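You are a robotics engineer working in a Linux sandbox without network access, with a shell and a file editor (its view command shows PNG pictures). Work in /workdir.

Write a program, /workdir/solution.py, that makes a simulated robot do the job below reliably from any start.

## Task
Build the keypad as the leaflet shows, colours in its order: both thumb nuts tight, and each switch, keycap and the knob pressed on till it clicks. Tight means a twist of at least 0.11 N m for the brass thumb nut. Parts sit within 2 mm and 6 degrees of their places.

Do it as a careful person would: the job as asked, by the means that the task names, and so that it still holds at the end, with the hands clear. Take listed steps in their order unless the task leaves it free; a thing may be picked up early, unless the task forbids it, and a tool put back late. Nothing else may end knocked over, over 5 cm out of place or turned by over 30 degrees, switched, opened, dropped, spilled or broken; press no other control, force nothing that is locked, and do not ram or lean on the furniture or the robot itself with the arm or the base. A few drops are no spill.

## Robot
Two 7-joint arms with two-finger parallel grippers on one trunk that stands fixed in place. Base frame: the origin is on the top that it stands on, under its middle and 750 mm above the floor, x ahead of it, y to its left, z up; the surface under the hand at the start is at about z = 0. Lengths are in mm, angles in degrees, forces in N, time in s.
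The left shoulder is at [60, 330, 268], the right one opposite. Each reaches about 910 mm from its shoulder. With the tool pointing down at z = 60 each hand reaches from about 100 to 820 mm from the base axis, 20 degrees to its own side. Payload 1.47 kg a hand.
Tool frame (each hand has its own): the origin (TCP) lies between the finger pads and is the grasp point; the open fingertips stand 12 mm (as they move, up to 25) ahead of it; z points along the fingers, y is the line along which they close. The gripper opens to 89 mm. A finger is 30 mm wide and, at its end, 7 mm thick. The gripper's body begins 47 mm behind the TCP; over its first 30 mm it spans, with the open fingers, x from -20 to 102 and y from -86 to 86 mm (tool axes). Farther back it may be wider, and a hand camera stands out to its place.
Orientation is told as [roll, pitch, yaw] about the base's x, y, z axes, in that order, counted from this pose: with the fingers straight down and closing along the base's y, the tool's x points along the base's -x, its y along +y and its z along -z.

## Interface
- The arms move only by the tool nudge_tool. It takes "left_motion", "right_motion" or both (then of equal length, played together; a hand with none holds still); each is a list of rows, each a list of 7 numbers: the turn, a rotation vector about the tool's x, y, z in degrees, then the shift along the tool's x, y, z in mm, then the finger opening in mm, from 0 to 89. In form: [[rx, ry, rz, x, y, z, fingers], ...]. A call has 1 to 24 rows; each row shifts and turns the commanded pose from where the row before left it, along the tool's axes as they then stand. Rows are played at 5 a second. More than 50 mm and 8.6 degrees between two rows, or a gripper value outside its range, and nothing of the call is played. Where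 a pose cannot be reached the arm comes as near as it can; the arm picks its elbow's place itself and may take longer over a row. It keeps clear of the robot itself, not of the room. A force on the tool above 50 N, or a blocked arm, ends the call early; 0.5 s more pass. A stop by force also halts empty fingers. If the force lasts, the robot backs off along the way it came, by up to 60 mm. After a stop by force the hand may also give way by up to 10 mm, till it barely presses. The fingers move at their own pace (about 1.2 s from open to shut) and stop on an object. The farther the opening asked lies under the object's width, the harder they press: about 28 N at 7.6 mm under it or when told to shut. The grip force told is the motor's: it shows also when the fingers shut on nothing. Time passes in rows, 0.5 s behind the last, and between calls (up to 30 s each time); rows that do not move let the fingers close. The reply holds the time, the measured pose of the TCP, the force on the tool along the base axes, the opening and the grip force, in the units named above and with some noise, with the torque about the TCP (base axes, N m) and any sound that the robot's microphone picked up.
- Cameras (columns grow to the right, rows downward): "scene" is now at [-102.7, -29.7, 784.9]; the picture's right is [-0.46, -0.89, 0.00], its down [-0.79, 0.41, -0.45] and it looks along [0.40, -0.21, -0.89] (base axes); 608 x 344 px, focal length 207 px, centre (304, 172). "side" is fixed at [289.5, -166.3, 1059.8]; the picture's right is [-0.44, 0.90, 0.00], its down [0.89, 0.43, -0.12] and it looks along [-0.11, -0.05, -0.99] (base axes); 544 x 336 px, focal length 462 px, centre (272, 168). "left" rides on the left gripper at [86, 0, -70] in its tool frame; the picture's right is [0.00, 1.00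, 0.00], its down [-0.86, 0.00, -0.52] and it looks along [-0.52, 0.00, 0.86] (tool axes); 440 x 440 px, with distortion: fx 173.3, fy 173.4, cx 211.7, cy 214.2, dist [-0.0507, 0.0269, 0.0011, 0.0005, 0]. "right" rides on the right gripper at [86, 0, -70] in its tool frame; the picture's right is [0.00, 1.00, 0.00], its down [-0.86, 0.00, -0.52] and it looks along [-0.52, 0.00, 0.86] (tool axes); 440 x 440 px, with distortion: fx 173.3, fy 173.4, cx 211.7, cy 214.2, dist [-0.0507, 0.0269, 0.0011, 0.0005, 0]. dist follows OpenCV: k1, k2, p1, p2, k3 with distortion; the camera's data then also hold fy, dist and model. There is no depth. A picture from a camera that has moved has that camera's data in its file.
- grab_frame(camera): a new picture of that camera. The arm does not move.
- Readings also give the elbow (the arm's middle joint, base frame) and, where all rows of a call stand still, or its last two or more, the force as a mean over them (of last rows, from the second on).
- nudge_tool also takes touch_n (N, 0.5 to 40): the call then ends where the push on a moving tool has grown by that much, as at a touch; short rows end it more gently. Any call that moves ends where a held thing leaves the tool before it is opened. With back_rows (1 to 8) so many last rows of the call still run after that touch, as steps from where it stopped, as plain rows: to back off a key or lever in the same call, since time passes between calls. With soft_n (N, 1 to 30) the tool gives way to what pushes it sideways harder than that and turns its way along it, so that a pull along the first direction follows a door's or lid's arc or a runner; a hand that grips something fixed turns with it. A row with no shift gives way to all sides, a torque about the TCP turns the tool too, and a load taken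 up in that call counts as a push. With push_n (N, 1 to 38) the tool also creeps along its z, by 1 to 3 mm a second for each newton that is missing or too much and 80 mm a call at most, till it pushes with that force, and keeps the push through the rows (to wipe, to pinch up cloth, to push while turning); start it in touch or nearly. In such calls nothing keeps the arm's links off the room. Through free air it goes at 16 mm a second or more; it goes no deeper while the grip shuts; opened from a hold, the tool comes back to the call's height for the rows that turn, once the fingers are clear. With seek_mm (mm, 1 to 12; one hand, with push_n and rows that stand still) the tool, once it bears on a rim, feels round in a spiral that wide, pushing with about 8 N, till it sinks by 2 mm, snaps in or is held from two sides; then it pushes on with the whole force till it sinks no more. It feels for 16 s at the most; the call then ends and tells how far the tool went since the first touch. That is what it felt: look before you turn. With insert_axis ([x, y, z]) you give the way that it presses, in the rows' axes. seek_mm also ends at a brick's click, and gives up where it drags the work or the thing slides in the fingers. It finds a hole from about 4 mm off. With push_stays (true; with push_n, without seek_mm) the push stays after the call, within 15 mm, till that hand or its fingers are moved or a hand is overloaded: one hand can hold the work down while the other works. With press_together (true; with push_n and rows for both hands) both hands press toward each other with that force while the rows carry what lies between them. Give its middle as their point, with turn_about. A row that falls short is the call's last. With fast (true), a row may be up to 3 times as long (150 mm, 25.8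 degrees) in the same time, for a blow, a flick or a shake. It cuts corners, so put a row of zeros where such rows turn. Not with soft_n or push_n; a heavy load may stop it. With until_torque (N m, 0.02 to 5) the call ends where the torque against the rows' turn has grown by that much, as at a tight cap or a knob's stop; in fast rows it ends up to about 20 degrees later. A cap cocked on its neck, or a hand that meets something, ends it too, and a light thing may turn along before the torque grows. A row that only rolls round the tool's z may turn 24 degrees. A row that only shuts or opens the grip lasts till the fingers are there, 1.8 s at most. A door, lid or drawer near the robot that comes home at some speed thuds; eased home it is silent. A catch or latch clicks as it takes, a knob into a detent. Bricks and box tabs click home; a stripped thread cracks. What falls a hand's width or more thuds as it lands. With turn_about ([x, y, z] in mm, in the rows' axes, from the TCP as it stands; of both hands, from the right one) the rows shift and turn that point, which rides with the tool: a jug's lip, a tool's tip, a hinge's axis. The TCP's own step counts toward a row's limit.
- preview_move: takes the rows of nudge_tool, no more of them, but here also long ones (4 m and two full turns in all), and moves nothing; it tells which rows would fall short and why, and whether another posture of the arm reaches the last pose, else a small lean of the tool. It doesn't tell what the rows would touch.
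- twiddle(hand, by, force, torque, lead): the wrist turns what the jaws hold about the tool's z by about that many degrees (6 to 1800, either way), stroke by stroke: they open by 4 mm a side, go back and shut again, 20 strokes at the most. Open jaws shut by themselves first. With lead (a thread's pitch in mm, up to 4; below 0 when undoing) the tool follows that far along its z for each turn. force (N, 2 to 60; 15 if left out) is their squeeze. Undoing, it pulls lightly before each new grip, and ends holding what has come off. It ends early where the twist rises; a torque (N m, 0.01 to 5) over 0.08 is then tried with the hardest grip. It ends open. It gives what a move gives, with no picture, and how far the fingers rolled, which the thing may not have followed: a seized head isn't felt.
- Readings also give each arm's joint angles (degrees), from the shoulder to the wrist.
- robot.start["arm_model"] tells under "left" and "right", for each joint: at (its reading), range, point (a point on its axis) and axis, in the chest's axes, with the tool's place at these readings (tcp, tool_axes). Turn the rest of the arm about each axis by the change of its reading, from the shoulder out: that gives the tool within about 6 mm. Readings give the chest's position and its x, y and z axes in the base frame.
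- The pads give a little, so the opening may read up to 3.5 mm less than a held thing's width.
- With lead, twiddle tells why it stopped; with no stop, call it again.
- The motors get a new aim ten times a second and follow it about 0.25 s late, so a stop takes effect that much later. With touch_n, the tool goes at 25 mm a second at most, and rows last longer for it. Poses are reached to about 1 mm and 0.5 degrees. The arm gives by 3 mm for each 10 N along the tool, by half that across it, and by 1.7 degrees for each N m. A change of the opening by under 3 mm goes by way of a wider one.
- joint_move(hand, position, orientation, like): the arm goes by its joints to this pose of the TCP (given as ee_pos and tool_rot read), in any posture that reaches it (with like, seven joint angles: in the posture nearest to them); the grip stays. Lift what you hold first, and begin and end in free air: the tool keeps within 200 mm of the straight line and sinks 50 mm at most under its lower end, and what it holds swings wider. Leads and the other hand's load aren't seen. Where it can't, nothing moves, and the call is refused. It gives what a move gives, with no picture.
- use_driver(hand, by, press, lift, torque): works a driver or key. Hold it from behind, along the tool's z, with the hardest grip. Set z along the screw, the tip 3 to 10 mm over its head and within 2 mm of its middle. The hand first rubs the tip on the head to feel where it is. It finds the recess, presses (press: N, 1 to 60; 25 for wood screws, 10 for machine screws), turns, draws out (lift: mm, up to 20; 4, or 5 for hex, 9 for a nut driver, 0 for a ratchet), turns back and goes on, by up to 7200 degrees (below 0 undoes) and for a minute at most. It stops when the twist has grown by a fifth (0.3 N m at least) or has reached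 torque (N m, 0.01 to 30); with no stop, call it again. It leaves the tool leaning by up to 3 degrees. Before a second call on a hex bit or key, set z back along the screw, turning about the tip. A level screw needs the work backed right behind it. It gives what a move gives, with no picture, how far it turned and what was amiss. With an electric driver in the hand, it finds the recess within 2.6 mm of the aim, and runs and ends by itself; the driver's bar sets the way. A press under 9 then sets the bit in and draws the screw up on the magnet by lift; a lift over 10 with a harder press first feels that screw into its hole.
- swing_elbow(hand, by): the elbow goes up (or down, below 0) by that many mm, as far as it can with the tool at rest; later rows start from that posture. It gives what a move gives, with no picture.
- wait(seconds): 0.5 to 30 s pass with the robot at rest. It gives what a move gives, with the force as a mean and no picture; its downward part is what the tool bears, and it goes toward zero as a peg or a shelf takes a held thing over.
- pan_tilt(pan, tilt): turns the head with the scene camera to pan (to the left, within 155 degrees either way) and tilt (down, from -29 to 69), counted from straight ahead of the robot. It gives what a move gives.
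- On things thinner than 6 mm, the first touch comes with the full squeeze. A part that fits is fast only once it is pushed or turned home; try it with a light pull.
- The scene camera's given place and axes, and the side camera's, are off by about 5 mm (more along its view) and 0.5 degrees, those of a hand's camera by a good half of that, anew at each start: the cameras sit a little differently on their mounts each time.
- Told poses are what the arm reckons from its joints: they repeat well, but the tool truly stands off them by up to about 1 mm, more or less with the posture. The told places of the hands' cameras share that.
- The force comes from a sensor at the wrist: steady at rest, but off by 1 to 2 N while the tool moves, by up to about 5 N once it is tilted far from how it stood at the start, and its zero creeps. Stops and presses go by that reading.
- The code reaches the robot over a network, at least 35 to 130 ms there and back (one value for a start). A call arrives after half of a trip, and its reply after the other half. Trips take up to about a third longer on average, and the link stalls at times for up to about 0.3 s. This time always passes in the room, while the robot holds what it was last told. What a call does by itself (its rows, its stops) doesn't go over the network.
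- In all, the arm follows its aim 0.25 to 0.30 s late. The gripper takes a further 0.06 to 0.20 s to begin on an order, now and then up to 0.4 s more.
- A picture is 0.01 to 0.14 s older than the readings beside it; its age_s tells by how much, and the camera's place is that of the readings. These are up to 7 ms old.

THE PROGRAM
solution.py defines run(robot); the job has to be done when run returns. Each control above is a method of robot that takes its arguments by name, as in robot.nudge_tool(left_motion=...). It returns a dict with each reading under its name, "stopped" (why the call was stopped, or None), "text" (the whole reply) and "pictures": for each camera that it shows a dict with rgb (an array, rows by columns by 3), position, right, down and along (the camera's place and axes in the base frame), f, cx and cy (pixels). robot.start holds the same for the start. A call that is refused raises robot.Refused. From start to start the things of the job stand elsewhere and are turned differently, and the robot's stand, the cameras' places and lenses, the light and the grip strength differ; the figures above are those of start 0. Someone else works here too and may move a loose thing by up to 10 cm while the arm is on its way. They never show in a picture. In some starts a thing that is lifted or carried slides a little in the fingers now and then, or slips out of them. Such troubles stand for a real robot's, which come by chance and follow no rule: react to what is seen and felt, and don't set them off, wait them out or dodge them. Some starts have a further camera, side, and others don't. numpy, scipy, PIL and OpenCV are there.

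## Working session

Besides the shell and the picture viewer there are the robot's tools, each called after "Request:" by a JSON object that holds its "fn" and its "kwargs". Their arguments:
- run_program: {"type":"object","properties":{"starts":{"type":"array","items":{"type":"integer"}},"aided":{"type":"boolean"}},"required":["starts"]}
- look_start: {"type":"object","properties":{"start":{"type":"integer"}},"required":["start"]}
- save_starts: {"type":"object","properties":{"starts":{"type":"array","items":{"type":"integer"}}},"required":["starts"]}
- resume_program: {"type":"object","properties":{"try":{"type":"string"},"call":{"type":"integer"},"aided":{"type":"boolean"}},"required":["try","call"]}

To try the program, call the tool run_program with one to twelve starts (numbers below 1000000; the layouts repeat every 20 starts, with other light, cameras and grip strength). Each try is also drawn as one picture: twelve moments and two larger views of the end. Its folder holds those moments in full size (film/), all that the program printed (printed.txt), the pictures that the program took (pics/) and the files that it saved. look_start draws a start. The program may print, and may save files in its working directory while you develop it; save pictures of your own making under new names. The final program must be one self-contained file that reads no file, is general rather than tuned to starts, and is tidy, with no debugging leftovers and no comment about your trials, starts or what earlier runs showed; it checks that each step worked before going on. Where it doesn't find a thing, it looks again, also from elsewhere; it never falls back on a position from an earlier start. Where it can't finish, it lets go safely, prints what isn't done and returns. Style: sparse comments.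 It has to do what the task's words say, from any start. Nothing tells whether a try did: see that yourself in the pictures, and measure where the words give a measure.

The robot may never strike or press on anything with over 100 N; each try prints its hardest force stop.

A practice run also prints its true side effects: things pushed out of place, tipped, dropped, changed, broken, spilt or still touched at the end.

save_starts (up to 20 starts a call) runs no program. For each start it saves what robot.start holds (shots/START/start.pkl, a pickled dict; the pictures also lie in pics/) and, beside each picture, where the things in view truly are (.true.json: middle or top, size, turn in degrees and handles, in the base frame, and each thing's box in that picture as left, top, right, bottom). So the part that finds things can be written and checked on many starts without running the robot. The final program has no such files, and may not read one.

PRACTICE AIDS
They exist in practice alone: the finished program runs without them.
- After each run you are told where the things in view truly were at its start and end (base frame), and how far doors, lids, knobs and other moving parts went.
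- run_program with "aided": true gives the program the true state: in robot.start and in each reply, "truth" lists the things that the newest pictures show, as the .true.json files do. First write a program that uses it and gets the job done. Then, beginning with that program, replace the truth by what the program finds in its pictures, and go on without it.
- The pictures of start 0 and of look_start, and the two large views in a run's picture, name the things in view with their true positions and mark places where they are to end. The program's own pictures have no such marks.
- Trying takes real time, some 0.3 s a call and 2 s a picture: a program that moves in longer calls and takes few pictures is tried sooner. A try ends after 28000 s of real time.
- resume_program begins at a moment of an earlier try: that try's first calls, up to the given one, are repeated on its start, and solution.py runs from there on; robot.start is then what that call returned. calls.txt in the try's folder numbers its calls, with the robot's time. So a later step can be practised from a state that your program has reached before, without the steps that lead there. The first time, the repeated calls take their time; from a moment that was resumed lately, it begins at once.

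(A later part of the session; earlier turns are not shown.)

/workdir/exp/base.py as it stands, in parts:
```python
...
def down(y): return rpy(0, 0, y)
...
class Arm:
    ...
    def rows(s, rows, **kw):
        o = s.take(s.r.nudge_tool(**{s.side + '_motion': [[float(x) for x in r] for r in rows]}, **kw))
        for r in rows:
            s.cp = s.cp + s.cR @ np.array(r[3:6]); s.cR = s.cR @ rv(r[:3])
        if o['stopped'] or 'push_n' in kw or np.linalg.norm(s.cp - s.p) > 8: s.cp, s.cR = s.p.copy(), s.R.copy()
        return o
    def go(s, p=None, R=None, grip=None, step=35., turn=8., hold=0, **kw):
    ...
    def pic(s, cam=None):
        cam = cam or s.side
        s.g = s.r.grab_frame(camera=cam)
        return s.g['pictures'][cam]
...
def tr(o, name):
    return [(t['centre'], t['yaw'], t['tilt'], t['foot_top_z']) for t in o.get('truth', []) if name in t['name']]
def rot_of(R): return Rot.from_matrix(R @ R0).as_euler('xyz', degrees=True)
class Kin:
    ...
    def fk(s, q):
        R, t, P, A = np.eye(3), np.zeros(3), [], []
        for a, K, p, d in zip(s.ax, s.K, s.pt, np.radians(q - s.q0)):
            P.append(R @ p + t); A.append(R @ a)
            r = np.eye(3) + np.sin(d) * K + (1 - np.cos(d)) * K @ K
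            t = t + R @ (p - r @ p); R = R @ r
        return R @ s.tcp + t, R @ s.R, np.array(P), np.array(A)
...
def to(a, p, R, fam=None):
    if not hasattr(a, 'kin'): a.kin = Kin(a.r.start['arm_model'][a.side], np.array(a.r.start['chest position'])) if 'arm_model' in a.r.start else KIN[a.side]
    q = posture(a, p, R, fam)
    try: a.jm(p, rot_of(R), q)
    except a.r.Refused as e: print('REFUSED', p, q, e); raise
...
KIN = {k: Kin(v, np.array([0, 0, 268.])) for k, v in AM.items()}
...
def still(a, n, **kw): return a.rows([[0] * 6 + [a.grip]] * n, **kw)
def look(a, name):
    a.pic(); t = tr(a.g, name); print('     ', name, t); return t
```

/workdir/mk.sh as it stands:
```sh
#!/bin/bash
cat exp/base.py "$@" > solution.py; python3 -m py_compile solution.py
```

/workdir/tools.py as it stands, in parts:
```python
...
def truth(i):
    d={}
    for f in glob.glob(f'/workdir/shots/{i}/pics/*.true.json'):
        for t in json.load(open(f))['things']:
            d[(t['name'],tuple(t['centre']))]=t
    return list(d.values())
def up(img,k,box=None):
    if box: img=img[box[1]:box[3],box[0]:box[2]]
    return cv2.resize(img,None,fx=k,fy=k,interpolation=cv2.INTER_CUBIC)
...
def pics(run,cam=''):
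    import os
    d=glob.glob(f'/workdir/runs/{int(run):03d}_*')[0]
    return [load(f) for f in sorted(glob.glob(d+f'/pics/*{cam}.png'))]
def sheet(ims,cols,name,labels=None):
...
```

View /workdir/tmp/a.png

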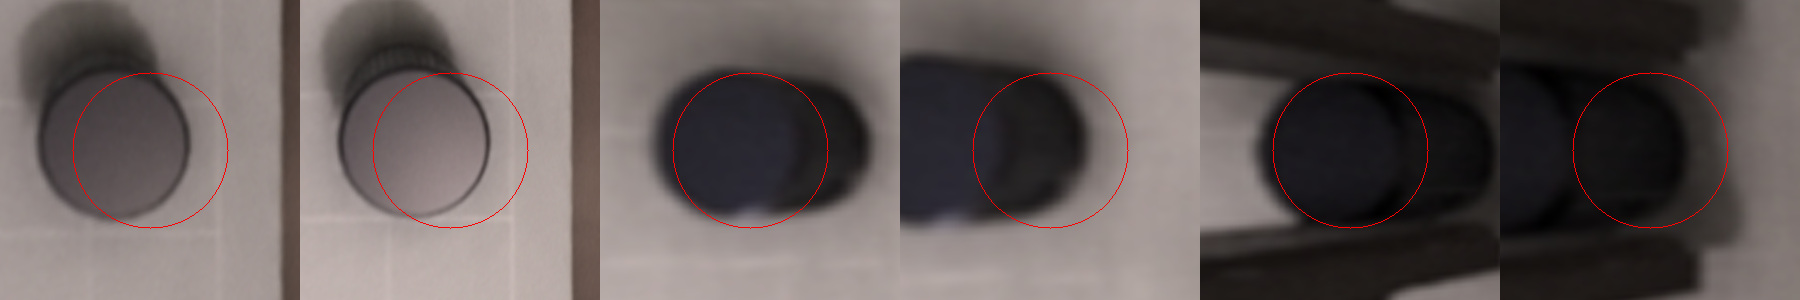

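```bash
cd /workdir; cat > exp/e11.py <<'E'
def run(robot):
    a = Arm(robot, 'right'); a.grip = 30
    C = np.array([293.3, -285.0])
    def sh(tag):
        ex = [l for l in a.o['text'].split('\n') if l.startswith(('heard', 'stopped'))]
        print(tag, a.p, a.F, a.width, [e[:60] for e in ex])
    def pick(xy, yaw, zt, back, w=28):
        R = down(yaw); P = np.r_[xy, 0] + back * R[:, 0]
        to(a, P + [0, 0, 70], R); a.go(grip=w)
        a.go(P + [0, 0, zt + 25], step=15)
        a.go(grip=0, hold=1); off = R.T @ (np.r_[xy, 0] - a.p); off[1:] = 0; sh('picked')
        a.go(P + [0, 0, 90], step=25)
        return off
    def over(u, off, z):
        P = np.r_[C + [0, -u], 0] - down(90) @ off
        to(a, P + [0, 0, 95], down(90), int(a.q[5] < 0)); a.go(P + [0, 0, z], step=8); return P
    def push(f, n=6): still(a, n, push_n=f); sh('push%d' % f)
    def pull(n=8):
        out = []
        for i in range(n):
            a.go(a.cp + [0, 0, .7]); h = [l for l in a.o['text'].split('\n') if l.startswith('heard')]
            out.append('%.1f:%.1f%s' % (a.p[2], a.F[2], h or ''))
            if h: break
        print('pull', ' '.join(out))
    def side(d): a.go(a.cp + d); sh('side'); a.go(a.cp - d); sh('back')
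    P = over(-46.8, pick((242, -92), 80, 13.5, 5), 66)
    push(5, 12); pull(10); look(a, 'red key s'); push(5, 10); push(25); side(np.array([1.5, 0, 0])); push(6)
    a.go(grip=22); a.go(P + [0, 0, 90], step=15)
    P = over(-46.8, pick((249, -432), 113, 10, 6, 30), 73)
    push(5, 10); push(8); push(11); pull(12); look(a, 'red key'); push(11, 10); push(15); push(20); push(25); side(np.array([1.5, 0, 0])); side(np.array([0, 1.5, 0])); pull(12); look(a, 'red key'); push(11, 10)
    a.go(grip=26); a.go(P + [0, 0, 90], step=15); look(a, 'red key')
    P = over(58.9, pick((285, -587.2), 90, 12, 0, 36), 80)
    a.pic(); push(5, 14); push(8); push(11); push(14); a.pic(); pull(10); push(12, 10); push(18)
    a.go(grip=30); a.go(P + [0, 0, 90], step=15); a.pic()
    to(a, [293, -285, 90], down(180), 0); a.pic()
E
./mk.sh exp/e11.py
```

```text
(no output)
```

Request:
{"fn": "resume_program", "kwargs": {"try": "013_start0", "call": 111, "aided": true}}

```text
start 0: the program ran to its end; ended at 454 s after 92 calls; force stops 0; side effects: none; picture: runs/016_start0/film.png
truly, at the start (base frame, mm): circuit board middle [199.0, -160.0, 26.0], turned -90.0 degrees; switch plate middle [199.0, -410.0, 19.0], turned -90.0 degrees; brass thumb nut middle [175.0, 0.0, 12.0], turned -63.0 degrees; brass thumb nut middle [201.0, -565.0, 12.0], turned -90.0 degrees; green key switch middle [309.0, -490.0, 14.0], turned -86.0 degrees; green keycap middle [276.0, -83.0, 12.0], turned 24.0 degrees; red key switch middle [242.0, -92.0, 14.0], turned 170.0 degrees; red keycap middle [248.0, -432.0, 12.0], turned 23.0 degrees; yellow key switch middle [259.0, -490.0, 14.0], turned -81.0 degrees; yellow keycap middle [262.0, 36.0, 12.0], turned 127.0 degrees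; blue key switch middle [310.0, -120.0, 14.0], turned 56.0 degrees; blue keycap middle [319.0, -421.0, 12.0], turned 42.0 degrees; white key switch middle [306.0, 12.0, 14.0], turned -25.0 degrees; white keycap middle [309.0, -540.0, 12.0], turned -96.0 degrees; purple key switch middle [259.0, -540.0, 14.0], turned -100.0 degrees; purple keycap middle [217.0, -28.0, 12.0], turned -18.0 degrees
truly, at the end (base frame, mm): circuit board middle [294.0, -285.0, 34.0], turned -91.0 degrees; switch plate middle [294.0, -285.0, 28.0], turned -90.0 degrees; brass thumb nut middle [295.0, -192.0, 36.0], turned -87.0 degrees; brass thumb nut middle [293.0, -378.0, 36.0], turned -112.0 degrees; green key switch middle [285.0, -433.0, 14.0], turned -76.0 degrees; green keycap middle [277.0, -83.0, 12.0], turned 24.0 degrees; red key switch middle [294.0, -238.0, 33.0], turned 180.0 degrees; red keycap middle [294.0, -238.0, 43.0], turned 0.0 degrees; yellow key switch middle [260.0, -490.0, 14.0], turned -81.0 degrees; yellow keycap middle [263.0, 36.0, 12.0], turned 127.0 degrees; blue key switch middle [311.0, -120.0, 14.0], turned 56.0 degrees; blue keycap middle [320.0, -421.0, 12.0], turned 42.0 degrees; white key switch middle [307.0, 12.0, 14.0], turned -25.0 degrees; white keycap middle [310.0, -540.0, 12.0], turned -96.0 degrees; purple key switch middle [260.0, -540.0, 14.0], turned -100.0 degrees; purple keycap middle [218.0, -28.0, 12.0], turned -18.0 degrees
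picked [241.1 -97.3  38.3] [-0.2  0.   0.8] 13.7 []
push5 [ 293.3 -243.7   58.1] [-2.2 -1.1  7. ] 13.7 ['heard: snap']
pull 58.1:4.1 58.1:1.2 58.1:0.7 58.1:-2.6 60.3:0.2['heard: pop']
      red key s [([293.0, -238.0, 36.0], 180.0, 0, [28.0, 43.0])]
push5 [ 293.  -243.9   58.1] [-3.  -1.1  6.7] 13.7 ['heard: snap']
push25 [ 293.3 -243.8   57.9] [-10.2  -4.6  25.2] 13.7 []
side [ 293.6 -243.5   58. ] [-12.9  -5.4  27.3] 13.7 []
back [ 293.6 -243.5   58. ] [-10.1  -4.6  25.3] 13.7 []
push6 [ 293.5 -243.5   58.1] [-1.9 -0.5  4.3] 13.7 []
picked [ 251.4 -437.9   35.4] [-0.1  0.2  1.9] 17.6 []
push5 [ 293.4 -244.1   67.4] [-0.6  0.2  6. ] 17.6 []
push8 [ 293.6 -244.3   67.3] [-0.7  1.2  8.3] 17.6 []
push11 [ 293.7 -243.9   66.3] [-2.4  1.3 12.8] 17.6 ['heard: snap']
pull 66.4:9.2 66.4:5.7 66.4:5.8 66.4:1.8 66.4:-2.1 68.3:-0.1['heard: pop']
      red key [([293.0, -238.0, 35.0], 180.0, 1, [27.0, 43.0]), ([293.0, -238.0, 45.0], 0.0, 1, [39.0, 51.0])]
push11 [ 293.8 -244.4   66.1] [0.8 0.8 7.8] 17.6 []
push15 [ 293.9 -244.3   66. ] [-0.4 -0.4 15.4] 17.6 []
push20 [ 294.1 -244.2   66. ] [-1.  -1.3 19.1] 17.6 []
push25 [ 294.7 -244.1   65.7] [-2.9 -1.8 26.5] 17.6 []
side [ 294.9 -244.    65.7] [-5.3 -2.2 27.1] 17.6 []
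back [ 294.8 -244.    65.7] [-3.4 -1.9 26.6] 17.6 []
side [ 294.7 -243.8   65.8] [-2.1 -4.4 26.6] 17.6 []
back [ 294.8 -243.6   65.7] [-3.  -1.4 26.4] 17.6 []
pull 65.7:23.0 65.7:23.0 65.8:19.5 65.9:15.9 65.9:12.5 65.9:12.6 66.0:8.6 66.1:5.2 66.1:5.3 66.2:1.9 66.2:2.0 67.7:2.2
      red key [([294.0, -238.0, 35.0], 180.0, 1, [27.0, 42.0]), ([294.0, -238.0, 45.0], 0.0, 1, [38.0, 51.0])]
push11 [ 293.7 -244.2   66. ] [ 0.1  0.2 11.9] 17.6 []
      red key [([294.0, -238.0, 33.0], 180.0, 0, [26.0, 41.0]), ([294.0, -238.0, 43.0], 0.0, 0, [37.0, 49.0])]
picked [ 285.1 -587.5   37.2] [-0.2  0.3  0.7] 20.9 []
push5 [ 292.9 -343.6   72.2] [0.9 1.2 1.5] 20.9 []
push8 [ 293.3 -343.3   62.8] [0.1 2.1 1. ] 20.9 ['heard: snap']
push11 [ 293.4 -343.5   62.7] [-3.4  4.5 10.1] 20.9 []
push14 [ 293.5 -343.6   62.6] [-5.   4.7 13. ] 20.9 []
pull 62.6:13.0 62.6:10.3 62.6:7.4 62.6:7.2 62.6:4.4 62.6:1.1 62.6:1.3 62.7:-2.1 64.7:0.8['heard: pop']
push12 [ 293.2 -343.8   62.7] [-6.7  0.9 13.2] 20.9 ['heard: snap']
push18 [ 293.5 -343.8   60.5] [-8.2  0.7 16.5] 20.9 []
```

```bash
cd /workdir
cat > exp/e12.py <<'E'
def run(robot):
    a = Arm(robot, 'right'); a.grip = 30
    C = np.array([293.3, -285.0])
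    def sh(tag):
        ex = [l for l in a.o['text'].split('\n') if l.startswith(('heard', 'stopped'))]
        print(tag, a.p, rot_of(a.R).round(1), a.F, a.width, [e[:60] for e in ex] or '')
    def pick(xy, yaw, zt, back, w=28):
        R = down(yaw); P = np.r_[xy, 0] + back * R[:, 0]
        to(a, P + [0, 0, 70], R); a.go(grip=w)
        a.go(P + [0, 0, zt + 25], step=15)
        a.go(grip=0, hold=1); off = R.T @ (np.r_[xy, 0] - a.p); off[1:] = 0
        a.go(P + [0, 0, 90], step=25)
        return off
    def over(u, off, z, d=(0, 0)):
        P = np.r_[C + [0, -u] + d, 0] - down(90) @ off
        to(a, P + [0, 0, 95], down(90), int(a.q[5] < 0)); a.go(P + [0, 0, z], step=8); return P
    def push(f, n=6, **kw): still(a, n, push_n=f, **kw); sh('push%d' % f)
    sw = [((242, -92), 80, (0, 0)), ((260, -490), 99, (1.3, 0)), ((311, -120), 56, (0, 1.3)), ((307, 12), 65, (-1.3, 0)), ((260, -540), 80, (0, -1.3))]
    for k, (xy, yaw, d) in enumerate(sw):
        P = over(-46.8 + 19.02 * k, pick(xy, yaw, 13.5, 5), 65, d); print('switch', d)
        push(6, 12, soft_n=1)
        if 'snap' not in a.o['text']: still(a, 3, push_n=8, seek_mm=3); sh('seek')
        a.go(grip=22); a.go(P + [0, 0, 90], step=15)
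    caps = [((249, -432), 113, (0, 0)), ((263, 36), 127, (1.4, 0)), ((277, -83), 114, (0, -1.4)), ((310, -540), 84, (-2.2, -1)), ((218, -28), 72, (0, 1.4))]
    for k, (xy, yaw, d) in enumerate(caps):
        P = over(-46.8 + 19.02 * k, pick(xy, yaw, 10, 6, 30), 73, d); print('cap', d)
        push(4, 10, soft_n=1); push(12, 6, soft_n=1)
        if k in (0, 1, 3):
            for j in range(2):
                a.go(a.cp + [0, 0, 6 + 2 * j], step=2); sh('lift'); push(7, 10, soft_n=1)
        a.go(grip=26); sh('open'); a.go(P + [0, 0, 90], step=15); sh('up')
E
./mk.sh exp/e12.py
```

```text
(no output)
```

Request:
{"fn": "resume_program", "kwargs": {"try": "013_start0", "call": 111, "aided": true}}

```text
start 0: the program ran to its end; ended at 554 s after 119 calls; force stops 0; side effects: none; picture: runs/017_start0/film.png
truly, at the start (base frame, mm): circuit board middle [199.0, -160.0, 26.0], turned -90.0 degrees; switch plate middle [199.0, -410.0, 19.0], turned -90.0 degrees; brass thumb nut middle [175.0, 0.0, 12.0], turned -63.0 degrees; brass thumb nut middle [201.0, -565.0, 12.0], turned -90.0 degrees; green key switch middle [309.0, -490.0, 14.0], turned -86.0 degrees; green keycap middle [276.0, -83.0, 12.0], turned 24.0 degrees; red key switch middle [242.0, -92.0, 14.0], turned 170.0 degrees; red keycap middle [248.0, -432.0, 12.0], turned 23.0 degrees; yellow key switch middle [259.0, -490.0, 14.0], turned -81.0 degrees; yellow keycap middle [262.0, 36.0, 12.0], turned 127.0 degrees; blue key switch middle [310.0, -120.0, 14.0], turned 56.0 degrees; blue keycap middle [319.0, -421.0, 12.0], turned 42.0 degrees; white key switch middle [306.0, 12.0, 14.0], turned -25.0 degrees; white keycap middle [309.0, -540.0, 12.0], turned -96.0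 degrees; purple key switch middle [259.0, -540.0, 14.0], turned -100.0 degrees; purple keycap middle [217.0, -28.0, 12.0], turned -18.0 degrees
truly, at the end (base frame, mm): circuit board middle [293.0, -283.0, 34.0], turned -91.0 degrees; switch plate middle [293.0, -283.0, 28.0], turned -90.0 degrees; brass thumb nut middle [294.0, -190.0, 36.0], turned -87.0 degrees; brass thumb nut middle [292.0, -376.0, 36.0], turned -112.0 degrees; green key switch middle [309.0, -488.0, 14.0], turned -86.0 degrees; green keycap middle [292.0, -275.0, 43.0], turned 0.0 degrees; red key switch middle [293.0, -236.0, 33.0], turned 180.0 degrees; red keycap middle [293.0, -236.0, 43.0], turned 0.0 degrees; yellow keycap middle [293.0, -255.0, 45.0], turned 90.0 degrees; blue key switch middle [293.0, -274.0, 34.0], turned 90.0 degrees; blue keycap middle [319.0, -419.0, 12.0], turned 42.0 degrees; white key switch middle [249.0, -13.0, 14.0], turned -24.0 degrees; white keycap middle [288.0, -295.0, 37.0], turned -91.0 degrees; purple key switch middle [292.0, -312.0, 34.0], turned -90.0 degrees; purple keycap middle [292.0, -312.0, 43.0], turned 0.0 degrees; volume knob middle [284.0, -586.0, 14.0], turned -90.0 degrees
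[ 294.1 -320.8   62.5] [-0.1  0.1 90. ] [-0.1  0.   6. ] 13.3 
seek [ 292.3 -318.6   58.3] [ 0.3  0.  90. ] [0.7 0.4 1.5] 13.3 ['heard: snap', 'stopped in row 3 (right hand): it sank and bears again, or i']
cap (0, 0)
push4 [ 293.  -243.5   68.4] [-0.2 -0.2 90.1] [-0.3  0.1  1.1] 17.6 
push12 [ 293.  -243.3   66.4] [-0.2 -0.2 90.3] [-1.  -0.8 12.2] 17.6 ['heard: snap']
lift [ 292.2 -244.1   69.3] [-0.3 -0.3 90.2] [ 1.2  2.2 -0.1] 17.6 ['heard: pop']
push7 [ 292.7 -243.3   66.1] [ 0.   0.2 90.1] [0.2 1.2 5.6] 17.6 
lift [ 292.  -243.4   72.7] [ 0.3  0.1 90.1] [-0.3  0.6  0.7] 17.6 
push7 [ 292.6 -243.5   66.2] [ 0.3  0.1 90.1] [0.  0.3 5.5] 17.6 
open [ 292.6 -243.5   66.3] [ 0.3  0.1 90.1] [-0.4  0.2  1.2] 25.6 
up [ 292.7 -243.5   88. ] [ 0.2  0.1 90.1] [-0.2  0.4  1. ] 25.6 
cap (1.4, 0)
push4 [ 295.3 -263.6   69.7] [-0.1  0.2 90. ] [-0.4  0.3  3.7] 17.6 
push12 [ 295.9 -263.    69.1] [-0.4 -0.3 90.1] [-0.5  0.1 12.2] 17.6 
lift [ 293.7 -263.6   70.3] [ 0.4  0.  90.2] [0.1 0.4 1. ] 17.6 
push7 [ 293.1 -263.5   67.2] [ 0.1 -0.2 90.2] [0.  0.7 5.8] 17.6 
lift [ 292.6 -264.1   72.8] [ 0.3 -0.1 90.2] [-0.1  0.4  1.3] 17.6 
push7 [ 293.1 -263.3   67.3] [ 0.1 -0.2 90.2] [-0.7 -0.1  8.1] 17.6 
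open [ 292.8 -263.3   67.4] [ 0.2 -0.2 90.2] [0.1 0.3 1.5] 25.6 
up [ 293.5 -264.9   86.8] [ 0.1 -0.2 90.2] [0.1 0.3 1.5] 25.6 
cap (0, -1.4)
push4 [ 293.7 -283.4   69. ] [ 0.  -0.2 89.8] [-0.1  1.6  3.3] 17.6 
push12 [ 292.5 -282.6   65.9] [-0.1 -0.3 89.8] [-1.9  0.5 11.8] 17.6 
open [ 292.2 -282.6   65.9] [-0.1 -0.3 89.8] [0.  0.2 1. ] 25.6 
up [ 291.9 -283.5   86. ] [ 0.1  0.2 89.8] [0.2 0.  1.4] 25.6 
cap (-2.2, -1)
push4 [ 290.8 -301.5   67.6] [-0.   0.1 90.1] [-0.1  0.3  1.2] 17.6 
push12 [ 291.6 -301.8   60.1] [-0.2  0.  90.1] [-1.  -1.6 11.4] 17.6 
lift [ 288.7 -302.5   61.8] [-0.   0.1 90.1] [-0.3  0.2  1.5] 17.6 
push7 [ 290.2 -302.    59.8] [ 0.1 -0.1 90.1] [-0.5  1.3  6. ] 17.6 
lift [ 288.4 -302.3   65.3] [ 0.3 -0.1 90.1] [-0.7 -0.1  1.5] 17.6 
push7 [ 288.4 -301.9   61.2] [ 0.1  0.5 90. ] [-0.3  1.5  5.6] 17.6 
open [ 288.3 -301.9   61.3] [ 0.1  0.5 90. ] [-0.5 -0.1  1.7] 25.6 
up [ 289.4 -301.6   87.5] [ 0.   0.5 90. ] [-0.3  0.1  1.5] 25.6 
cap (0, 1.4)
push4 [ 293.2 -319.5   68.5] [ 0.   0.2 90. ] [-1.  -0.4  3.7] 17.6 ['heard: pop']
push12 [ 292.3 -320.    66. ] [-0.2  0.  90.1] [-0.8 -0.8 10.4] 17.6 ['heard: snap, snap']
open [ 292.1 -320.    65.9] [-0.2  0.  90.1] [-0.4  0.2  1.3] 25.6 
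up [ 290.7 -319.3   86.5] [ 0.2 -0.2 90.1] [-0.6  0.1  1.3] 25.6
```

```bash
cd /workdir; head -16 runs/017_start0/printed.txt | cut -c1-150; grep -n -i -E "nudge" runs/017_start0/calls.txt | tail -3
```

```text
switch (0, 0)
push6 [ 293.6 -244.    58.4] [-0.1 -0.2 89.9] [0.  0.1 5.2] 13.3 ['heard: snap']
switch (1.3, 0)
push6 [ 293.3 -261.8   58.4] [-0.  -0.2 90.1] [-0.6  0.1  5.2] 13.3 ['heard: snap']
switch (0, 1.3)
push6 [ 293.1 -280.6   58.2] [-0.1  0.2 90. ] [-0.5  0.8  5. ] 13.7 ['heard: snap']
switch (-1.3, 0)
push6 [ 291.5 -300.4   55.1] [-0.2  0.  90. ] [-2.5 -0.3  7.3] 0.0 
seek [ 289.1 -303.5   55.1] [-0.5 -0.1 89.5] [0.2 2.6 6.4] 0.0 
switch (0, -1.3)
push6 [ 294.1 -320.8   62.5] [-0.1  0.1 90. ] [-0.1  0.   6. ] 13.3 
seek [ 292.3 -318.6   58.3] [ 0.3  0.  90. ] [0.7 0.4 1.5] 13.3 ['heard: snap', 'stopped in row 3 (right hand): it sank and bears again, or i']
cap (0, 0)
push4 [ 293.  -243.5   68.4] [-0.2 -0.2 90.1] [-0.3  0.1  1.1] 17.6 
push12 [ 293.  -243.3   66.4] [-0.2 -0.2 90.3] [-1.  -0.8 12.2] 17.6 ['heard: snap']
lift [ 292.2 -244.1   69.3] [-0.3 -0.3 90.2] [ 1.2  2.2 -0.1] 17.6 ['heard: pop']
228:228 551.1 s nudge_tool
229:229 552.7 s nudge_tool
230:230 553.8 s nudge_tool
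```

```bash
cd /workdir
cat > exp/e13.py <<'E'
def run(robot):
    a = Arm(robot, 'right'); a.grip = 0
    def sh(tag):
        ex = [l for l in a.o['text'].split('\n') if l.startswith(('heard', 'stopped'))]
        print(tag, a.p, rot_of(a.R).round(1), a.F, a.T[2], a.width, [e[:60] for e in ex] or '')
    def push(f, n=6, **kw): still(a, n, push_n=f, **kw); sh('push%d' % f)
    def go(tag, *p, **kw): a.go(*p, **kw); sh(tag)
    def lk(*names):
        a.pic(); print('     ', [tr(a.g, n) for n in names])
    sh('start'); lk('green keyc', 'blue key s')
    push(12, soft_n=1)
    go('lift', a.cp + [0, 0, 8], step=2); lk('green keyc', 'blue key s')
    go('ctr', [292.6, -280.3, 72], down(90)); push(4, 10, soft_n=1); push(12, soft_n=1); lk('green keyc', 'blue key s')
    go('open', grip=26); go('up', a.cp + [0, 0, 25], grip=26)
    to(a, [293, -255.3, 95], down(0), 0); a.go(grip=0); go('low', [293, -255.3, 80], step=8); lk('yellow keyc')
    push(5, 10, soft_n=1); push(12, soft_n=1); lk('yellow keyc'); go('up', [293, -255.3, 82])
    go('red', [293, -236.3, 82]); push(8, 12, soft_n=1); push(20, soft_n=1); push(30, soft_n=1); go('up', [293, -236.3, 95])
    to(a, [293.2, -229.5, 95], down(90), 0); a.go(grip=28); a.go([293.2, -229.5, 66], step=10); go('shut', grip=0, hold=1)
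    for ax, d in ((2, 3), (0, 2), (1, 2)):
        for s in (1, 1, 1, -1, -1, -1):
            r = [0.] * 7; r[ax] = s * d
            a.rows([r], turn_about=[-6.7, 0, 27]); sh('turn%d' % ax)
    go('lift', a.cp + [0, 0, 8], step=2); lk('red keyc', 'red key s'); push(5, 14, soft_n=1); push(12, soft_n=1); push(18, soft_n=1)
E
./mk.sh exp/e13.py; sed -n 198,204p runs/017_start0/calls.txt
```

```text
198 500.5 s nudge_tool
199 502.2 s joint_move
200 503.4 s nudge_tool
201 506.0 s nudge_tool
202 507.9 s nudge_tool
203 509.5 s nudge_tool
204 510.6 s nudge_tool
```

Request:
{"fn": "resume_program", "kwargs": {"try": "017_start0", "call": 202, "aided": true}}

```text
start 0: the program ran to its end; ended at 576 s after 50 calls; force stops 0; side effects: pad cap red is still touched; picture: runs/018_start0/film.png
truly, at the start (base frame, mm): circuit board middle [199.0, -160.0, 26.0], turned -90.0 degrees; switch plate middle [199.0, -410.0, 19.0], turned -90.0 degrees; brass thumb nut middle [175.0, 0.0, 12.0], turned -63.0 degrees; brass thumb nut middle [201.0, -565.0, 12.0], turned -90.0 degrees; green key switch middle [309.0, -490.0, 14.0], turned -86.0 degrees; green keycap middle [276.0, -83.0, 12.0], turned 24.0 degrees; red key switch middle [242.0, -92.0, 14.0], turned 170.0 degrees; red keycap middle [248.0, -432.0, 12.0], turned 23.0 degrees; yellow key switch middle [259.0, -490.0, 14.0], turned -81.0 degrees; yellow keycap middle [262.0, 36.0, 12.0], turned 127.0 degrees; blue key switch middle [310.0, -120.0, 14.0], turned 56.0 degrees; blue keycap middle [319.0, -421.0, 12.0], turned 42.0 degrees; white key switch middle [306.0, 12.0, 14.0], turned -25.0 degrees; white keycap middle [309.0, -540.0, 12.0], turned -96.0 degrees; purple key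 switch middle [259.0, -540.0, 14.0], turned -100.0 degrees; purple keycap middle [217.0, -28.0, 12.0], turned -18.0 degrees
truly, at the end (base frame, mm): circuit board middle [292.0, -282.0, 34.0], turned -91.0 degrees; switch plate middle [292.0, -283.0, 28.0], turned -90.0 degrees; brass thumb nut middle [293.0, -190.0, 36.0], turned -87.0 degrees; brass thumb nut middle [291.0, -376.0, 36.0], turned -112.0 degrees; green key switch middle [309.0, -488.0, 14.0], turned -86.0 degrees; green keycap middle [292.0, -273.0, 43.0], turned 0.0 degrees; red key switch middle [293.0, -235.0, 33.0], turned 179.0 degrees; red keycap middle [293.0, -235.0, 43.0], turned 0.0 degrees; yellow keycap middle [293.0, -255.0, 43.0], turned 90.0 degrees; blue key switch middle [292.0, -274.0, 34.0], turned 90.0 degrees; blue keycap middle [319.0, -419.0, 12.0], turned 42.0 degrees; white key switch middle [249.0, -13.0, 14.0], turned -24.0 degrees; white keycap middle [309.0, -538.0, 12.0], turned -96.0 degrees; purple key switch middle [292.0, -312.0, 34.0], turned -90.0 degrees; purple keycap middle [217.0, -26.0, 12.0], turned -18.0 degrees; volume knob middle [284.0, -586.0, 14.0], turned -90.0 degrees
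([292.0, -255.0, 45.0], 90.0, 0, [39.0, 51.0])]]
push5 [ 293.6 -254.9   74.6] [-0.1  0.   0.1] [-1.  -0.2  5.5] 0.02 0.0 
push12 [ 293.3 -255.4   73.5] [ 0.  -0.4  0.1] [-0.1 -0.2  9.5] 0.01 0.0 ['heard: snap']
      [[([292.0, -255.0, 43.0], 90.0, 0, [37.0, 49.0])]]
up [ 290.9 -256.1   78.1] [-0.2  0.1  0.1] [-0.6  0.   1.2] 0.01 0.0 
red [ 290.6 -236.2   77.7] [-0.3  0.2  0.1] [-0.4 -0.2  1.7] 0.02 0.0 
push8 [ 291.  -236.2   73.1] [-0.1 -0.1  0.1] [-0.8 -0.8  8.4] 0.02 0.0 
push20 [ 291.  -236.4   72.8] [ 0.2 -0.6  0.1] [-1.7  0.6 20.6] 0.01 0.0 
push30 [ 290.6 -236.1   72.6] [ 0.2 -1.1  0. ] [ 0.7 -2.2 27.7] 0.01 0.0 
up [ 286.6 -239.1   81.7] [-0.2  0.1  0. ] [-0.1 -0.1  1.3] 0.01 0.0 
shut [ 292.8 -229.6   66.1] [ 0.1 -0.1 90.1] [-0.6  0.1  1.3] 0.01 17.6 
turn2 [ 292.8 -229.7   66.1] [ 0.1 -0.1 87.2] [-0.3 -0.6  1.5] 0.03 17.6 
turn2 [ 293.  -229.7   66.1] [ 0.1 -0.1 84.1] [ 0.2 -0.1  1.5] 0.05 17.6 
turn2 [ 293.  -229.4   66.2] [-0.2  0.  81.3] [ 2.8 -2.2  1.5] 0.15 17.6 
turn2 [ 292.9 -229.6   66.2] [ 0.  0. 84.] [ 0.5 -1.2  1.5] 0.04 17.6 
turn2 [ 292.8 -229.6   66.1] [ 0.1  0.  87.1] [-1.   0.   1.4] 0.02 17.6 
turn2 [ 292.9 -229.1   66.1] [ 0.2  0.2 90.1] [-1.4 -1.4  2. ] 0.01 17.6 
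turn0 [ 291.8 -229.4   66.1] [-1.6  0.  90.1] [-2.5 -1.   2.3] -0.01 17.6 
turn0 [ 290.6 -229.4   66.2] [-3.7  0.  90. ] [-3.5 -0.2  2.7] -0.01 17.6 
turn0 [ 289.4 -229.5   66.5] [-5.8  0.1 90. ] [-3.8  0.   3.2] -0.01 17.6 
turn0 [ 290.5 -229.7   66.1] [-4.  -0.1 89.9] [-4.4  1.5  3.7] 0.0 17.6 
turn0 [ 291.9 -229.2   66.2] [-1.8  0.2 89.8] [-2.6 -0.7  1.9] 0.0 17.6 
turn0 [ 293.1 -229.5   66.1] [ 0.1  0.1 90.2] [-1.8 -1.5  1.6] 0.0 17.6 
turn1 [ 293.  -229.    66.1] [ 0.   1.9 90.2] [-1.5  0.4  1.4] 0.0 17.6 
turn1 [ 293.  -227.1   66.1] [-0.2  3.9 90.2] [-1.7  0.4  1.9] 0.0 17.6 
turn1 [ 293.  -226.6   66.8] [-0.1  5.9 90. ] [-1.3 -0.2  1.8] 0.0 17.6 
turn1 [ 292.8 -227.2   66.6] [-0.1  4.2 90. ] [-1.7 -0.1  2. ] 0.0 17.6 
turn1 [ 293.1 -228.4   66.9] [ 0.2  2.1 90. ] [-1.7 -0.4  2.9] 0.0 17.6 
turn1 [ 292.9 -229.4   66.6] [-0.1 -0.1 89.9] [-2.1 -1.6  4.2] 0.0 17.6 
lift [ 293.  -229.6   74.2] [-0.2 -0.2 89.9] [-0.3 -0.1  1.3] 0.01 17.6 
      [[([293.0, -235.0, 51.0], 0.0, 0, [45.0, 58.0])], [([293.0, -235.0, 42.0], 179.0, 0, [34.0, 49.0])]]
push5 [ 292.9 -229.4   66. ] [ 0.1  0.3 89.9] [-0.8  0.2  2.6] 0.01 17.6 
push12 [ 293.2 -229.5   65.7] [ 0.1  0.1 89.9] [-0.9 -0.6 12.4] 0.01 17.6 
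push18 [ 293.  -229.3   65.6] [-0.3  0.4 89.9] [-0.3  0.9 18.4] 0.02 17.6
```

```bash
cd /workdir; head -15 runs/018_start0/printed.txt | cut -c1-150;  python3 -c "
from tools import *
P=pics(18,'right'); print(len(P)); sheet([up(p['rgb'],3,(160,190,260,310)) for p in P[-6:]],6,'a',[p['name'] for p in P[-6:]])"
```

```text
start [ 292.6 -282.7   66. ] [-0.1 -0.3 89.8] [-1.9  0.5 11.8] 0.03 17.6 
      [[([293.0, -275.0, 43.0], 0.0, 0, [37.0, 49.0])], [([293.0, -274.0, 34.0], 90.0, 0, [26.0, 41.0])]]
push12 [ 292.4 -282.7   66. ] [-0.4 -0.3 89.8] [ 0.6  1.6 10.1] 0.01 17.6 
lift [ 290.4 -283.2   69.7] [ 0.1 -0.1 90.3] [1.6 0.9 1.1] 0.0 17.6 ['heard: pop']
      [[([290.0, -275.0, 47.0], 0.0, 0, [41.0, 53.0])], [([292.0, -275.0, 36.0], 90.0, 13, [27.0, 46.0])]]
ctr [ 291.1 -280.9   68.1] [ 0.3  0.4 90.2] [ 1.9 -0.9  2. ] -0.02 17.6 
push4 [ 291.9 -281.3   66. ] [ 0.3  0.3 90.2] [-0.1 -0.4  4.2] 0.01 17.6 ['heard: snap']
push12 [ 291.9 -281.5   65.9] [ 0.2  0.1 90.3] [-0.3  0.7 12.8] 0.0 17.6 
      [[([292.0, -274.0, 43.0], 0.0, 0, [37.0, 49.0])], [([292.0, -274.0, 34.0], 90.0, 0, [26.0, 41.0])]]
open [ 291.7 -281.5   65.9] [ 0.2  0.1 90.4] [-0.3  0.2  1.4] 0.01 25.6 
up [ 289.4 -282.3   86.2] [ 0.7  0.3 90.4] [-0.4 -0.1  1.2] 0.02 25.6 
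low [ 293.  -255.6   80. ] [-0.1  0.   0.1] [0.  0.3 1.3] 0.02 0.0 
      [[([292.0, -255.0, 45.0], 90.0, 0, [39.0, 51.0])]]
push5 [ 293.6 -254.9   74.6] [-0.1  0.   0.1] [-1.  -0.2  5.5] 0.02 0.0 
push12 [ 293.3 -255.4   73.5] [ 0.  -0.4  0.1] [-0.1 -0.2  9.5] 0.01 0.0 ['heard: snap']
6
```

View /workdir/tmp/a.png

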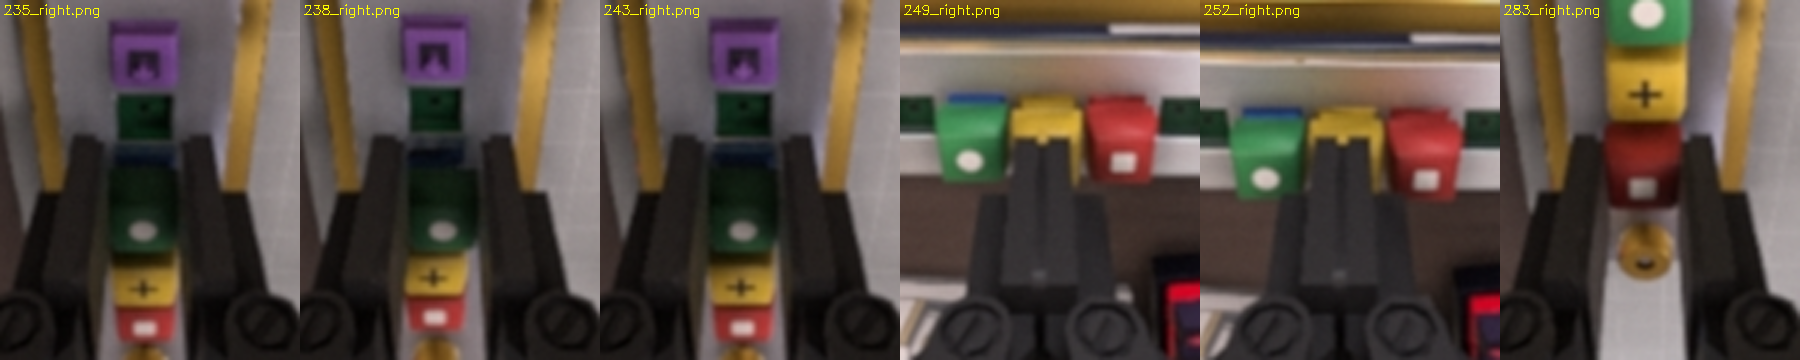

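```bash
cd /workdir
python3 - <<'E'
from tools import *
for i in range(20):
    T=truth(i); d={}
    for t in T: d.setdefault(t['name'],t)
    yp=d['switch plate']['centre'][1]; b=d.get('circuit board')
    odd=[(t['name'].replace(' key','').replace('brass thumb ',''),int(t['centre'][0]),int(t['centre'][1]-yp),t['tilt'],int(t['foot_top_z'][0])) for t in T if t['name'] not in('circuit board','switch plate') and (t['tilt']>3 or t['foot_top_z'][0]!=6)]
    print(i,yp,len(T),'plate',d['switch plate']['yaw'],d['switch plate']['tilt'],'board',b and (b['centre'][0],b['centre'][1]-yp,b['yaw'],b['tilt'],b['foot_top_z']),odd)
E
```

```text
0 -410.0 16 plate -90.0 0 board (199.0, 250.0, -90.0, 0, [16.0, 37.0]) []
1 -410.0 16 plate -90.0 0 board (198.0, 264.0, -90.0, 0, [16.0, 37.0]) []
2 -310.0 16 plate -90.0 0 board (168.0, 357.0, -96.0, 0, [6.0, 27.0]) [('white switch', 110, 196, 0, 0)]
3 -310.0 16 plate -90.0 0 board (199.0, 250.0, -90.0, 0, [16.0, 37.0]) [('blue switch', 280, 473, 105, -2)]
4 -410.0 16 plate -90.0 0 board (191.0, 374.0, 86.0, 4, [4.0, 39.0]) [('nut', 157, 409, 0, 0), ('blue switch', 266, 475, 137, -4)]
5 -410.0 16 plate -90.0 0 board (186.0, 261.0, 104.0, 0, [16.0, 37.0]) [('nut', 249, 467, 90, -2)]
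6 -510.0 16 plate -90.0 0 board (186.0, 278.0, -91.0, 0, [16.0, 37.0]) [('white switch', 148, 398, 105, -2), ('purplecap', 252, 464, 28, 0)]
7 -410.0 16 plate -90.0 0 board (199.0, 250.0, -90.0, 0, [16.0, 37.0]) [('nut', 313, 461, 43, -3)]
8 -510.0 16 plate -90.0 0 board (194.0, 286.0, 71.0, 0, [16.0, 37.0]) [('nut', 157, 291, 0, 0)]
9 -410.0 16 plate -90.0 0 board (182.0, 268.0, -111.0, 16, [0.0, 52.0]) [('blue switch', 273, 465, 0, 0)]
10 -410.0 16 plate -90.0 0 board (165.0, 408.0, -109.0, 6, [0.0, 32.0]) []
11 -410.0 16 plate -90.0 0 board (158.0, 240.0, -92.0, 11, [0.0, 30.0]) [('yellowcap', 161, 443, 23, 0)]
12 -410.0 16 plate -90.0 0 board (199.0, 250.0, -90.0, 0, [16.0, 37.0]) []
13 -310.0 16 plate -90.0 0 board (199.0, 250.0, -90.0, 0, [16.0, 37.0]) []
14 -410.0 16 plate -90.0 0 board (199.0, 250.0, -90.0, 0, [16.0, 37.0]) [('nut', 156, 406, 90, -4)]
15 -310.0 16 plate -90.0 0 board (317.0, 432.0, -175.0, 4, [6.0, 40.0]) [('greencap', 159, 290, 24, 0), ('red switch', 145, 453, 137, -4), ('yellowcap', 263, 465, 23, 0)]
16 -310.0 16 plate -90.0 0 board (159.0, 336.0, 91.0, 12, [0.0, 30.0]) [('yellowcap', 156, 193, 24, 0)]
17 -460.0 16 plate -90.0 0 board (157.0, 378.0, -90.0, 12, [0.0, 29.0]) []
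18 -410.0 16 plate -90.0 0 board (182.0, 307.0, 3.0, 23, [6.0, 41.0]) [('greencap', 160, 428, 24, 0)]
19 -410.0 16 plate -90.0 0 board (176.0, 337.0, 5.0, 0, [6.0, 27.0]) []
```

```bash
cd /workdir; cat > tmp/v.py <<'E'
import sys; sys.path.insert(0,'/workdir')
exec(open('exp/base.py').read())
k=KIN['right']
def path(q0,q1):
    for t in np.linspace(0,1,9):
        p,R,P,A=k.fk(np.array(q0)*(1-t)+np.array(q1)*t); print(p.round(),'tilt',np.degrees(np.arccos(-R[2,2])).round(),'cam',(p+R@[86,0,-70]).round(),'W',P[5].round())
    print()
path([10,-37,1,172,1,45,100],[2,-19,-25,160,167,-38,-102])
path([113,-14,-98,147,160,-32,-58],[2,-19,-25,160,167,-38,-102])
path([-40,-20,0,150,0,48,50],[21,-30,0,171,0,42,112])
path([-45,-5,0,130,0,48,45],[60,15,0,100,0,68,150])
print(np.linalg.norm(k.pt[3]-k.pt[0]),np.linalg.norm(k.pt[5]-k.pt[3]))
from tools import truth
for i in range(20):
    T=[t for t in {(t['name'],tuple(t['centre'])):t for t in truth(i)}.values() if t['size'][0]<50]; P=np.array([t['centre'][:2] for t in T]); D=np.linalg.norm(P[:,None]-P,axis=-1)+np.eye(len(P))*999
    r=np.hypot(P[:,0]-60,P[:,1]+330)
    print(i,np.sort(D.min(1))[:6:2].round(),'r',np.sort(r)[:5].round(),r.max().round(),'x',P[:,0].min(),P[:,0].max())
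E
python3 tmp/v.py
```

```text
[ 294. -285.   99.] tilt 0.0 cam [ 294. -371.  169.] W [ 220. -299.  346.]
[ 345. -262.  121.] tilt 18.0 cam [ 343. -363.  168.] W [ 230. -311.  347.]
[ 396. -282.  147.] tilt 31.0 cam [ 384. -387.  181.] W [ 239. -324.  348.]
[ 426. -339.  161.] tilt 40.0 cam [ 400. -440.  197.] W [ 247. -338.  348.]
[ 422. -409.  158.] tilt 42.0 cam [ 380. -501.  204.] W [ 255. -354.  347.]
[ 381. -468.  138.] tilt 38.0 cam [ 332. -545.  201.] W [ 261. -370.  345.]
[ 314. -491.  111.] tilt 29.0 cam [ 274. -558.  190.] W [ 266. -388.  343.]
[ 245. -470.   91.] tilt 16.0 cam [ 225. -540.  175.] W [ 270. -406.  340.]
[ 198. -410.   91.] tilt 0.0 cam [ 198. -496.  161.] W [ 272. -425.  337.]

[ 292. -286.   56.] tilt 3.0 cam [ 292. -376.  121.] W [ 358. -261.  304.]
[ 284. -302.   61.] tilt 4.0 cam [ 285. -394.  124.] W [ 354. -288.  309.]
[ 276. -319.   66.] tilt 5.0 cam [ 276. -411.  129.] W [ 348. -313.  315.]
[ 267. -335.   72.] tilt 5.0 cam [ 267. -427.  134.] W [ 339. -337.  320.]
[ 257. -351.   77.] tilt 5.0 cam [ 257. -443.  139.] W [ 328. -359.  325.]
[ 246. -367.   82.] tilt 5.0 cam [ 245. -458.  145.] W [ 315. -379.  330.]
[ 232. -383.   86.] tilt 3.0 cam [ 231. -472.  151.] W [ 302. -396.  334.]
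[ 216. -397.   89.] tilt 2.0 cam [ 216. -485.  156.] W [ 287. -412.  337.]
[ 198. -410.   91.] tilt 0.0 cam [ 198. -496.  161.] W [ 272. -425.  337.]

[ 325. -552.  157.] tilt 2.0 cam [ 323. -637.  228.] W [ 260. -498.  401.]
[ 341. -508.  147.] tilt 1.0 cam [ 340. -593.  218.] W [ 272. -464.  392.]
[ 350. -464.  138.] tilt 1.0 cam [ 349. -549.  208.] W [ 278. -431.  383.]
[ 353. -420.  128.] tilt 0.0 cam [ 352. -506.  198.] W [ 280. -398.  375.]
[ 349. -378.  118.] tilt 0.0 cam [ 349. -464.  188.] W [ 276. -366.  366.]
[ 339. -339.  109.] tilt 1.0 cam [ 340. -425.  179.] W [ 268. -337.  357.]
[ 324. -303.   99.] tilt 2.0 cam [ 325. -389.  170.] W [ 256. -310.  348.]
[ 305. -272.   90.] tilt 2.0 cam [ 306. -357.  161.] W [ 241. -287.  339.]
[ 282. -245.   80.] tilt 3.0 cam [ 284. -329.  152.] W [ 223. -267.  331.]

[ 383. -653.  196.] tilt 7.0 cam [ 377. -733.  273.] W [ 309. -579.  432.]
[ 457. -577.  199.] tilt 6.0 cam [ 451. -659.  274.] W [ 372. -524.  437.]
[ 513. -484.  202.] tilt 5.0 cam [ 508. -568.  274.] W [ 423. -453.  442.]
[ 546. -378.  205.] tilt 3.0 cam [ 542. -463.  275.] W [ 456. -369.  447.]
[ 554. -265.  207.] tilt 2.0 cam [ 551. -351.  277.] W [ 470. -276.  451.]
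[ 535. -151.  209.] tilt 1.0 cam [ 534. -238.  279.] W [ 460. -179.  455.]
[489. -43. 211.] tilt 0.0 cam [ 490. -129.  281.] W [428. -84. 458.]
[419.  53. 212.] tilt 2.0 cam [420. -32. 284.] W [372.   3. 461.]
[326. 131. 213.] tilt 3.0 cam [328.  49. 286.] W [295.  77. 463.]

297.72220273268164 351.1816766290633
0 [35. 50. 50.] r [214. 255. 274. 275. 289.] 421.0 x 175.0 319.0
1 [33. 35. 38.] r [227. 263. 274. 280. 282.] 436.0 x 195.0 314.0
2 [38. 42. 42.] r [197. 199. 200. 212. 220.] 535.0 x 110.0 320.0
3 [35. 41. 41.] r [173. 199. 205. 208. 245.] 540.0 x 176.0 327.0
4 [39. 46. 48.] r [227. 255. 264. 274. 283.] 445.0 x 157.0 322.0
5 [42. 46. 50.] r [227. 255. 272. 274. 289.] 431.0 x 193.0 309.0
6 [35. 46. 50.] r [229. 235. 266. 274. 282.] 413.0 x 148.0 322.0
7 [33. 35. 43.] r [227. 255. 272. 274. 277.] 457.0 x 183.0 313.0
8 [39. 44. 47.] r [147. 177. 241. 266. 276.] 398.0 x 157.0 313.0
9 [37. 38. 45.] r [169. 227. 253. 263. 287.] 440.0 x 175.0 324.0
10 [42. 42. 45.] r [183. 227. 244. 255. 261.] 420.0 x 201.0 309.0
11 [44. 50. 50.] r [184. 227. 237. 255. 272.] 455.0 x 161.0 325.0
12 [30. 41. 47.] r [227. 260. 266. 272. 274.] 427.0 x 182.0 319.0
13 [37. 38. 48.] r [175. 196. 208. 227. 249.] 505.0 x 167.0 309.0
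14 [37. 40. 40.] r [227. 252. 263. 264. 274.] 429.0 x 156.0 324.0
15 [39. 50. 50.] r [184. 199. 200. 208. 227.] 526.0 x 145.0 324.0
16 [37. 38. 41.] r [176. 201. 210. 222. 223.] 519.0 x 156.0 325.0
17 [32. 44. 48.] r [128. 175. 200. 248. 251.] 364.0 x 175.0 319.0
18 [35. 39. 40.] r [227. 255. 259. 272. 277.] 419.0 x 160.0 324.0
19 [37. 46. 46.] r [203. 232. 254. 261. 272.] 451.0 x 176.0 325.0
```

```bash
cd /workdir
python3 - <<'E'
from tools import *
import glob
for r in (4,5,7):
    print(r,[p['name'][:3]+p['name'][4] for p in pics(r)])
P=pics(10,'right'); q={p['name'][:3]:p for p in P}
R=pics(12,'right'); r={p['name'][:3]:p for p in R}
sheet([up(q['009']['rgb'],5,(160,140,260,260)),up(pics(9,'right')[7]['rgb'],8,(295,240,357,315)),up(r['028']['rgb'],6,(60,220,143,320)),up(r['038']['rgb'],8,(175,120,237,195))],4,'a')
E
```

```text
4 ['000l', '000r', '000s', '000s', '003r', '006r', '008r', '010r', '013r', '015r', '017r', '019r', '022r', '025r', '028r', '031r', '034r', '036r', '037s', '038s']
5 ['000l', '000r', '000s', '000s', '004r', '007r', '009r', '011r', '013r', '016r', '018r', '020r', '023r', '032l', '035l', '037l', '042r', '046r', '059l', '061l', '063l', '068r', '073r', '085l', '087l', '090l', '095r', '099r']
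7 ['000l', '000r', '000s', '000s', '006r', '017r', '022l', '024l', '026l', '030l', '042r', '049r', '054l', '056l', '058l', '062l', '074r', '084r', '089l', '091l', '094l', '098l', '110r', '114r', '119l', '121l', '123l', '127l']
```

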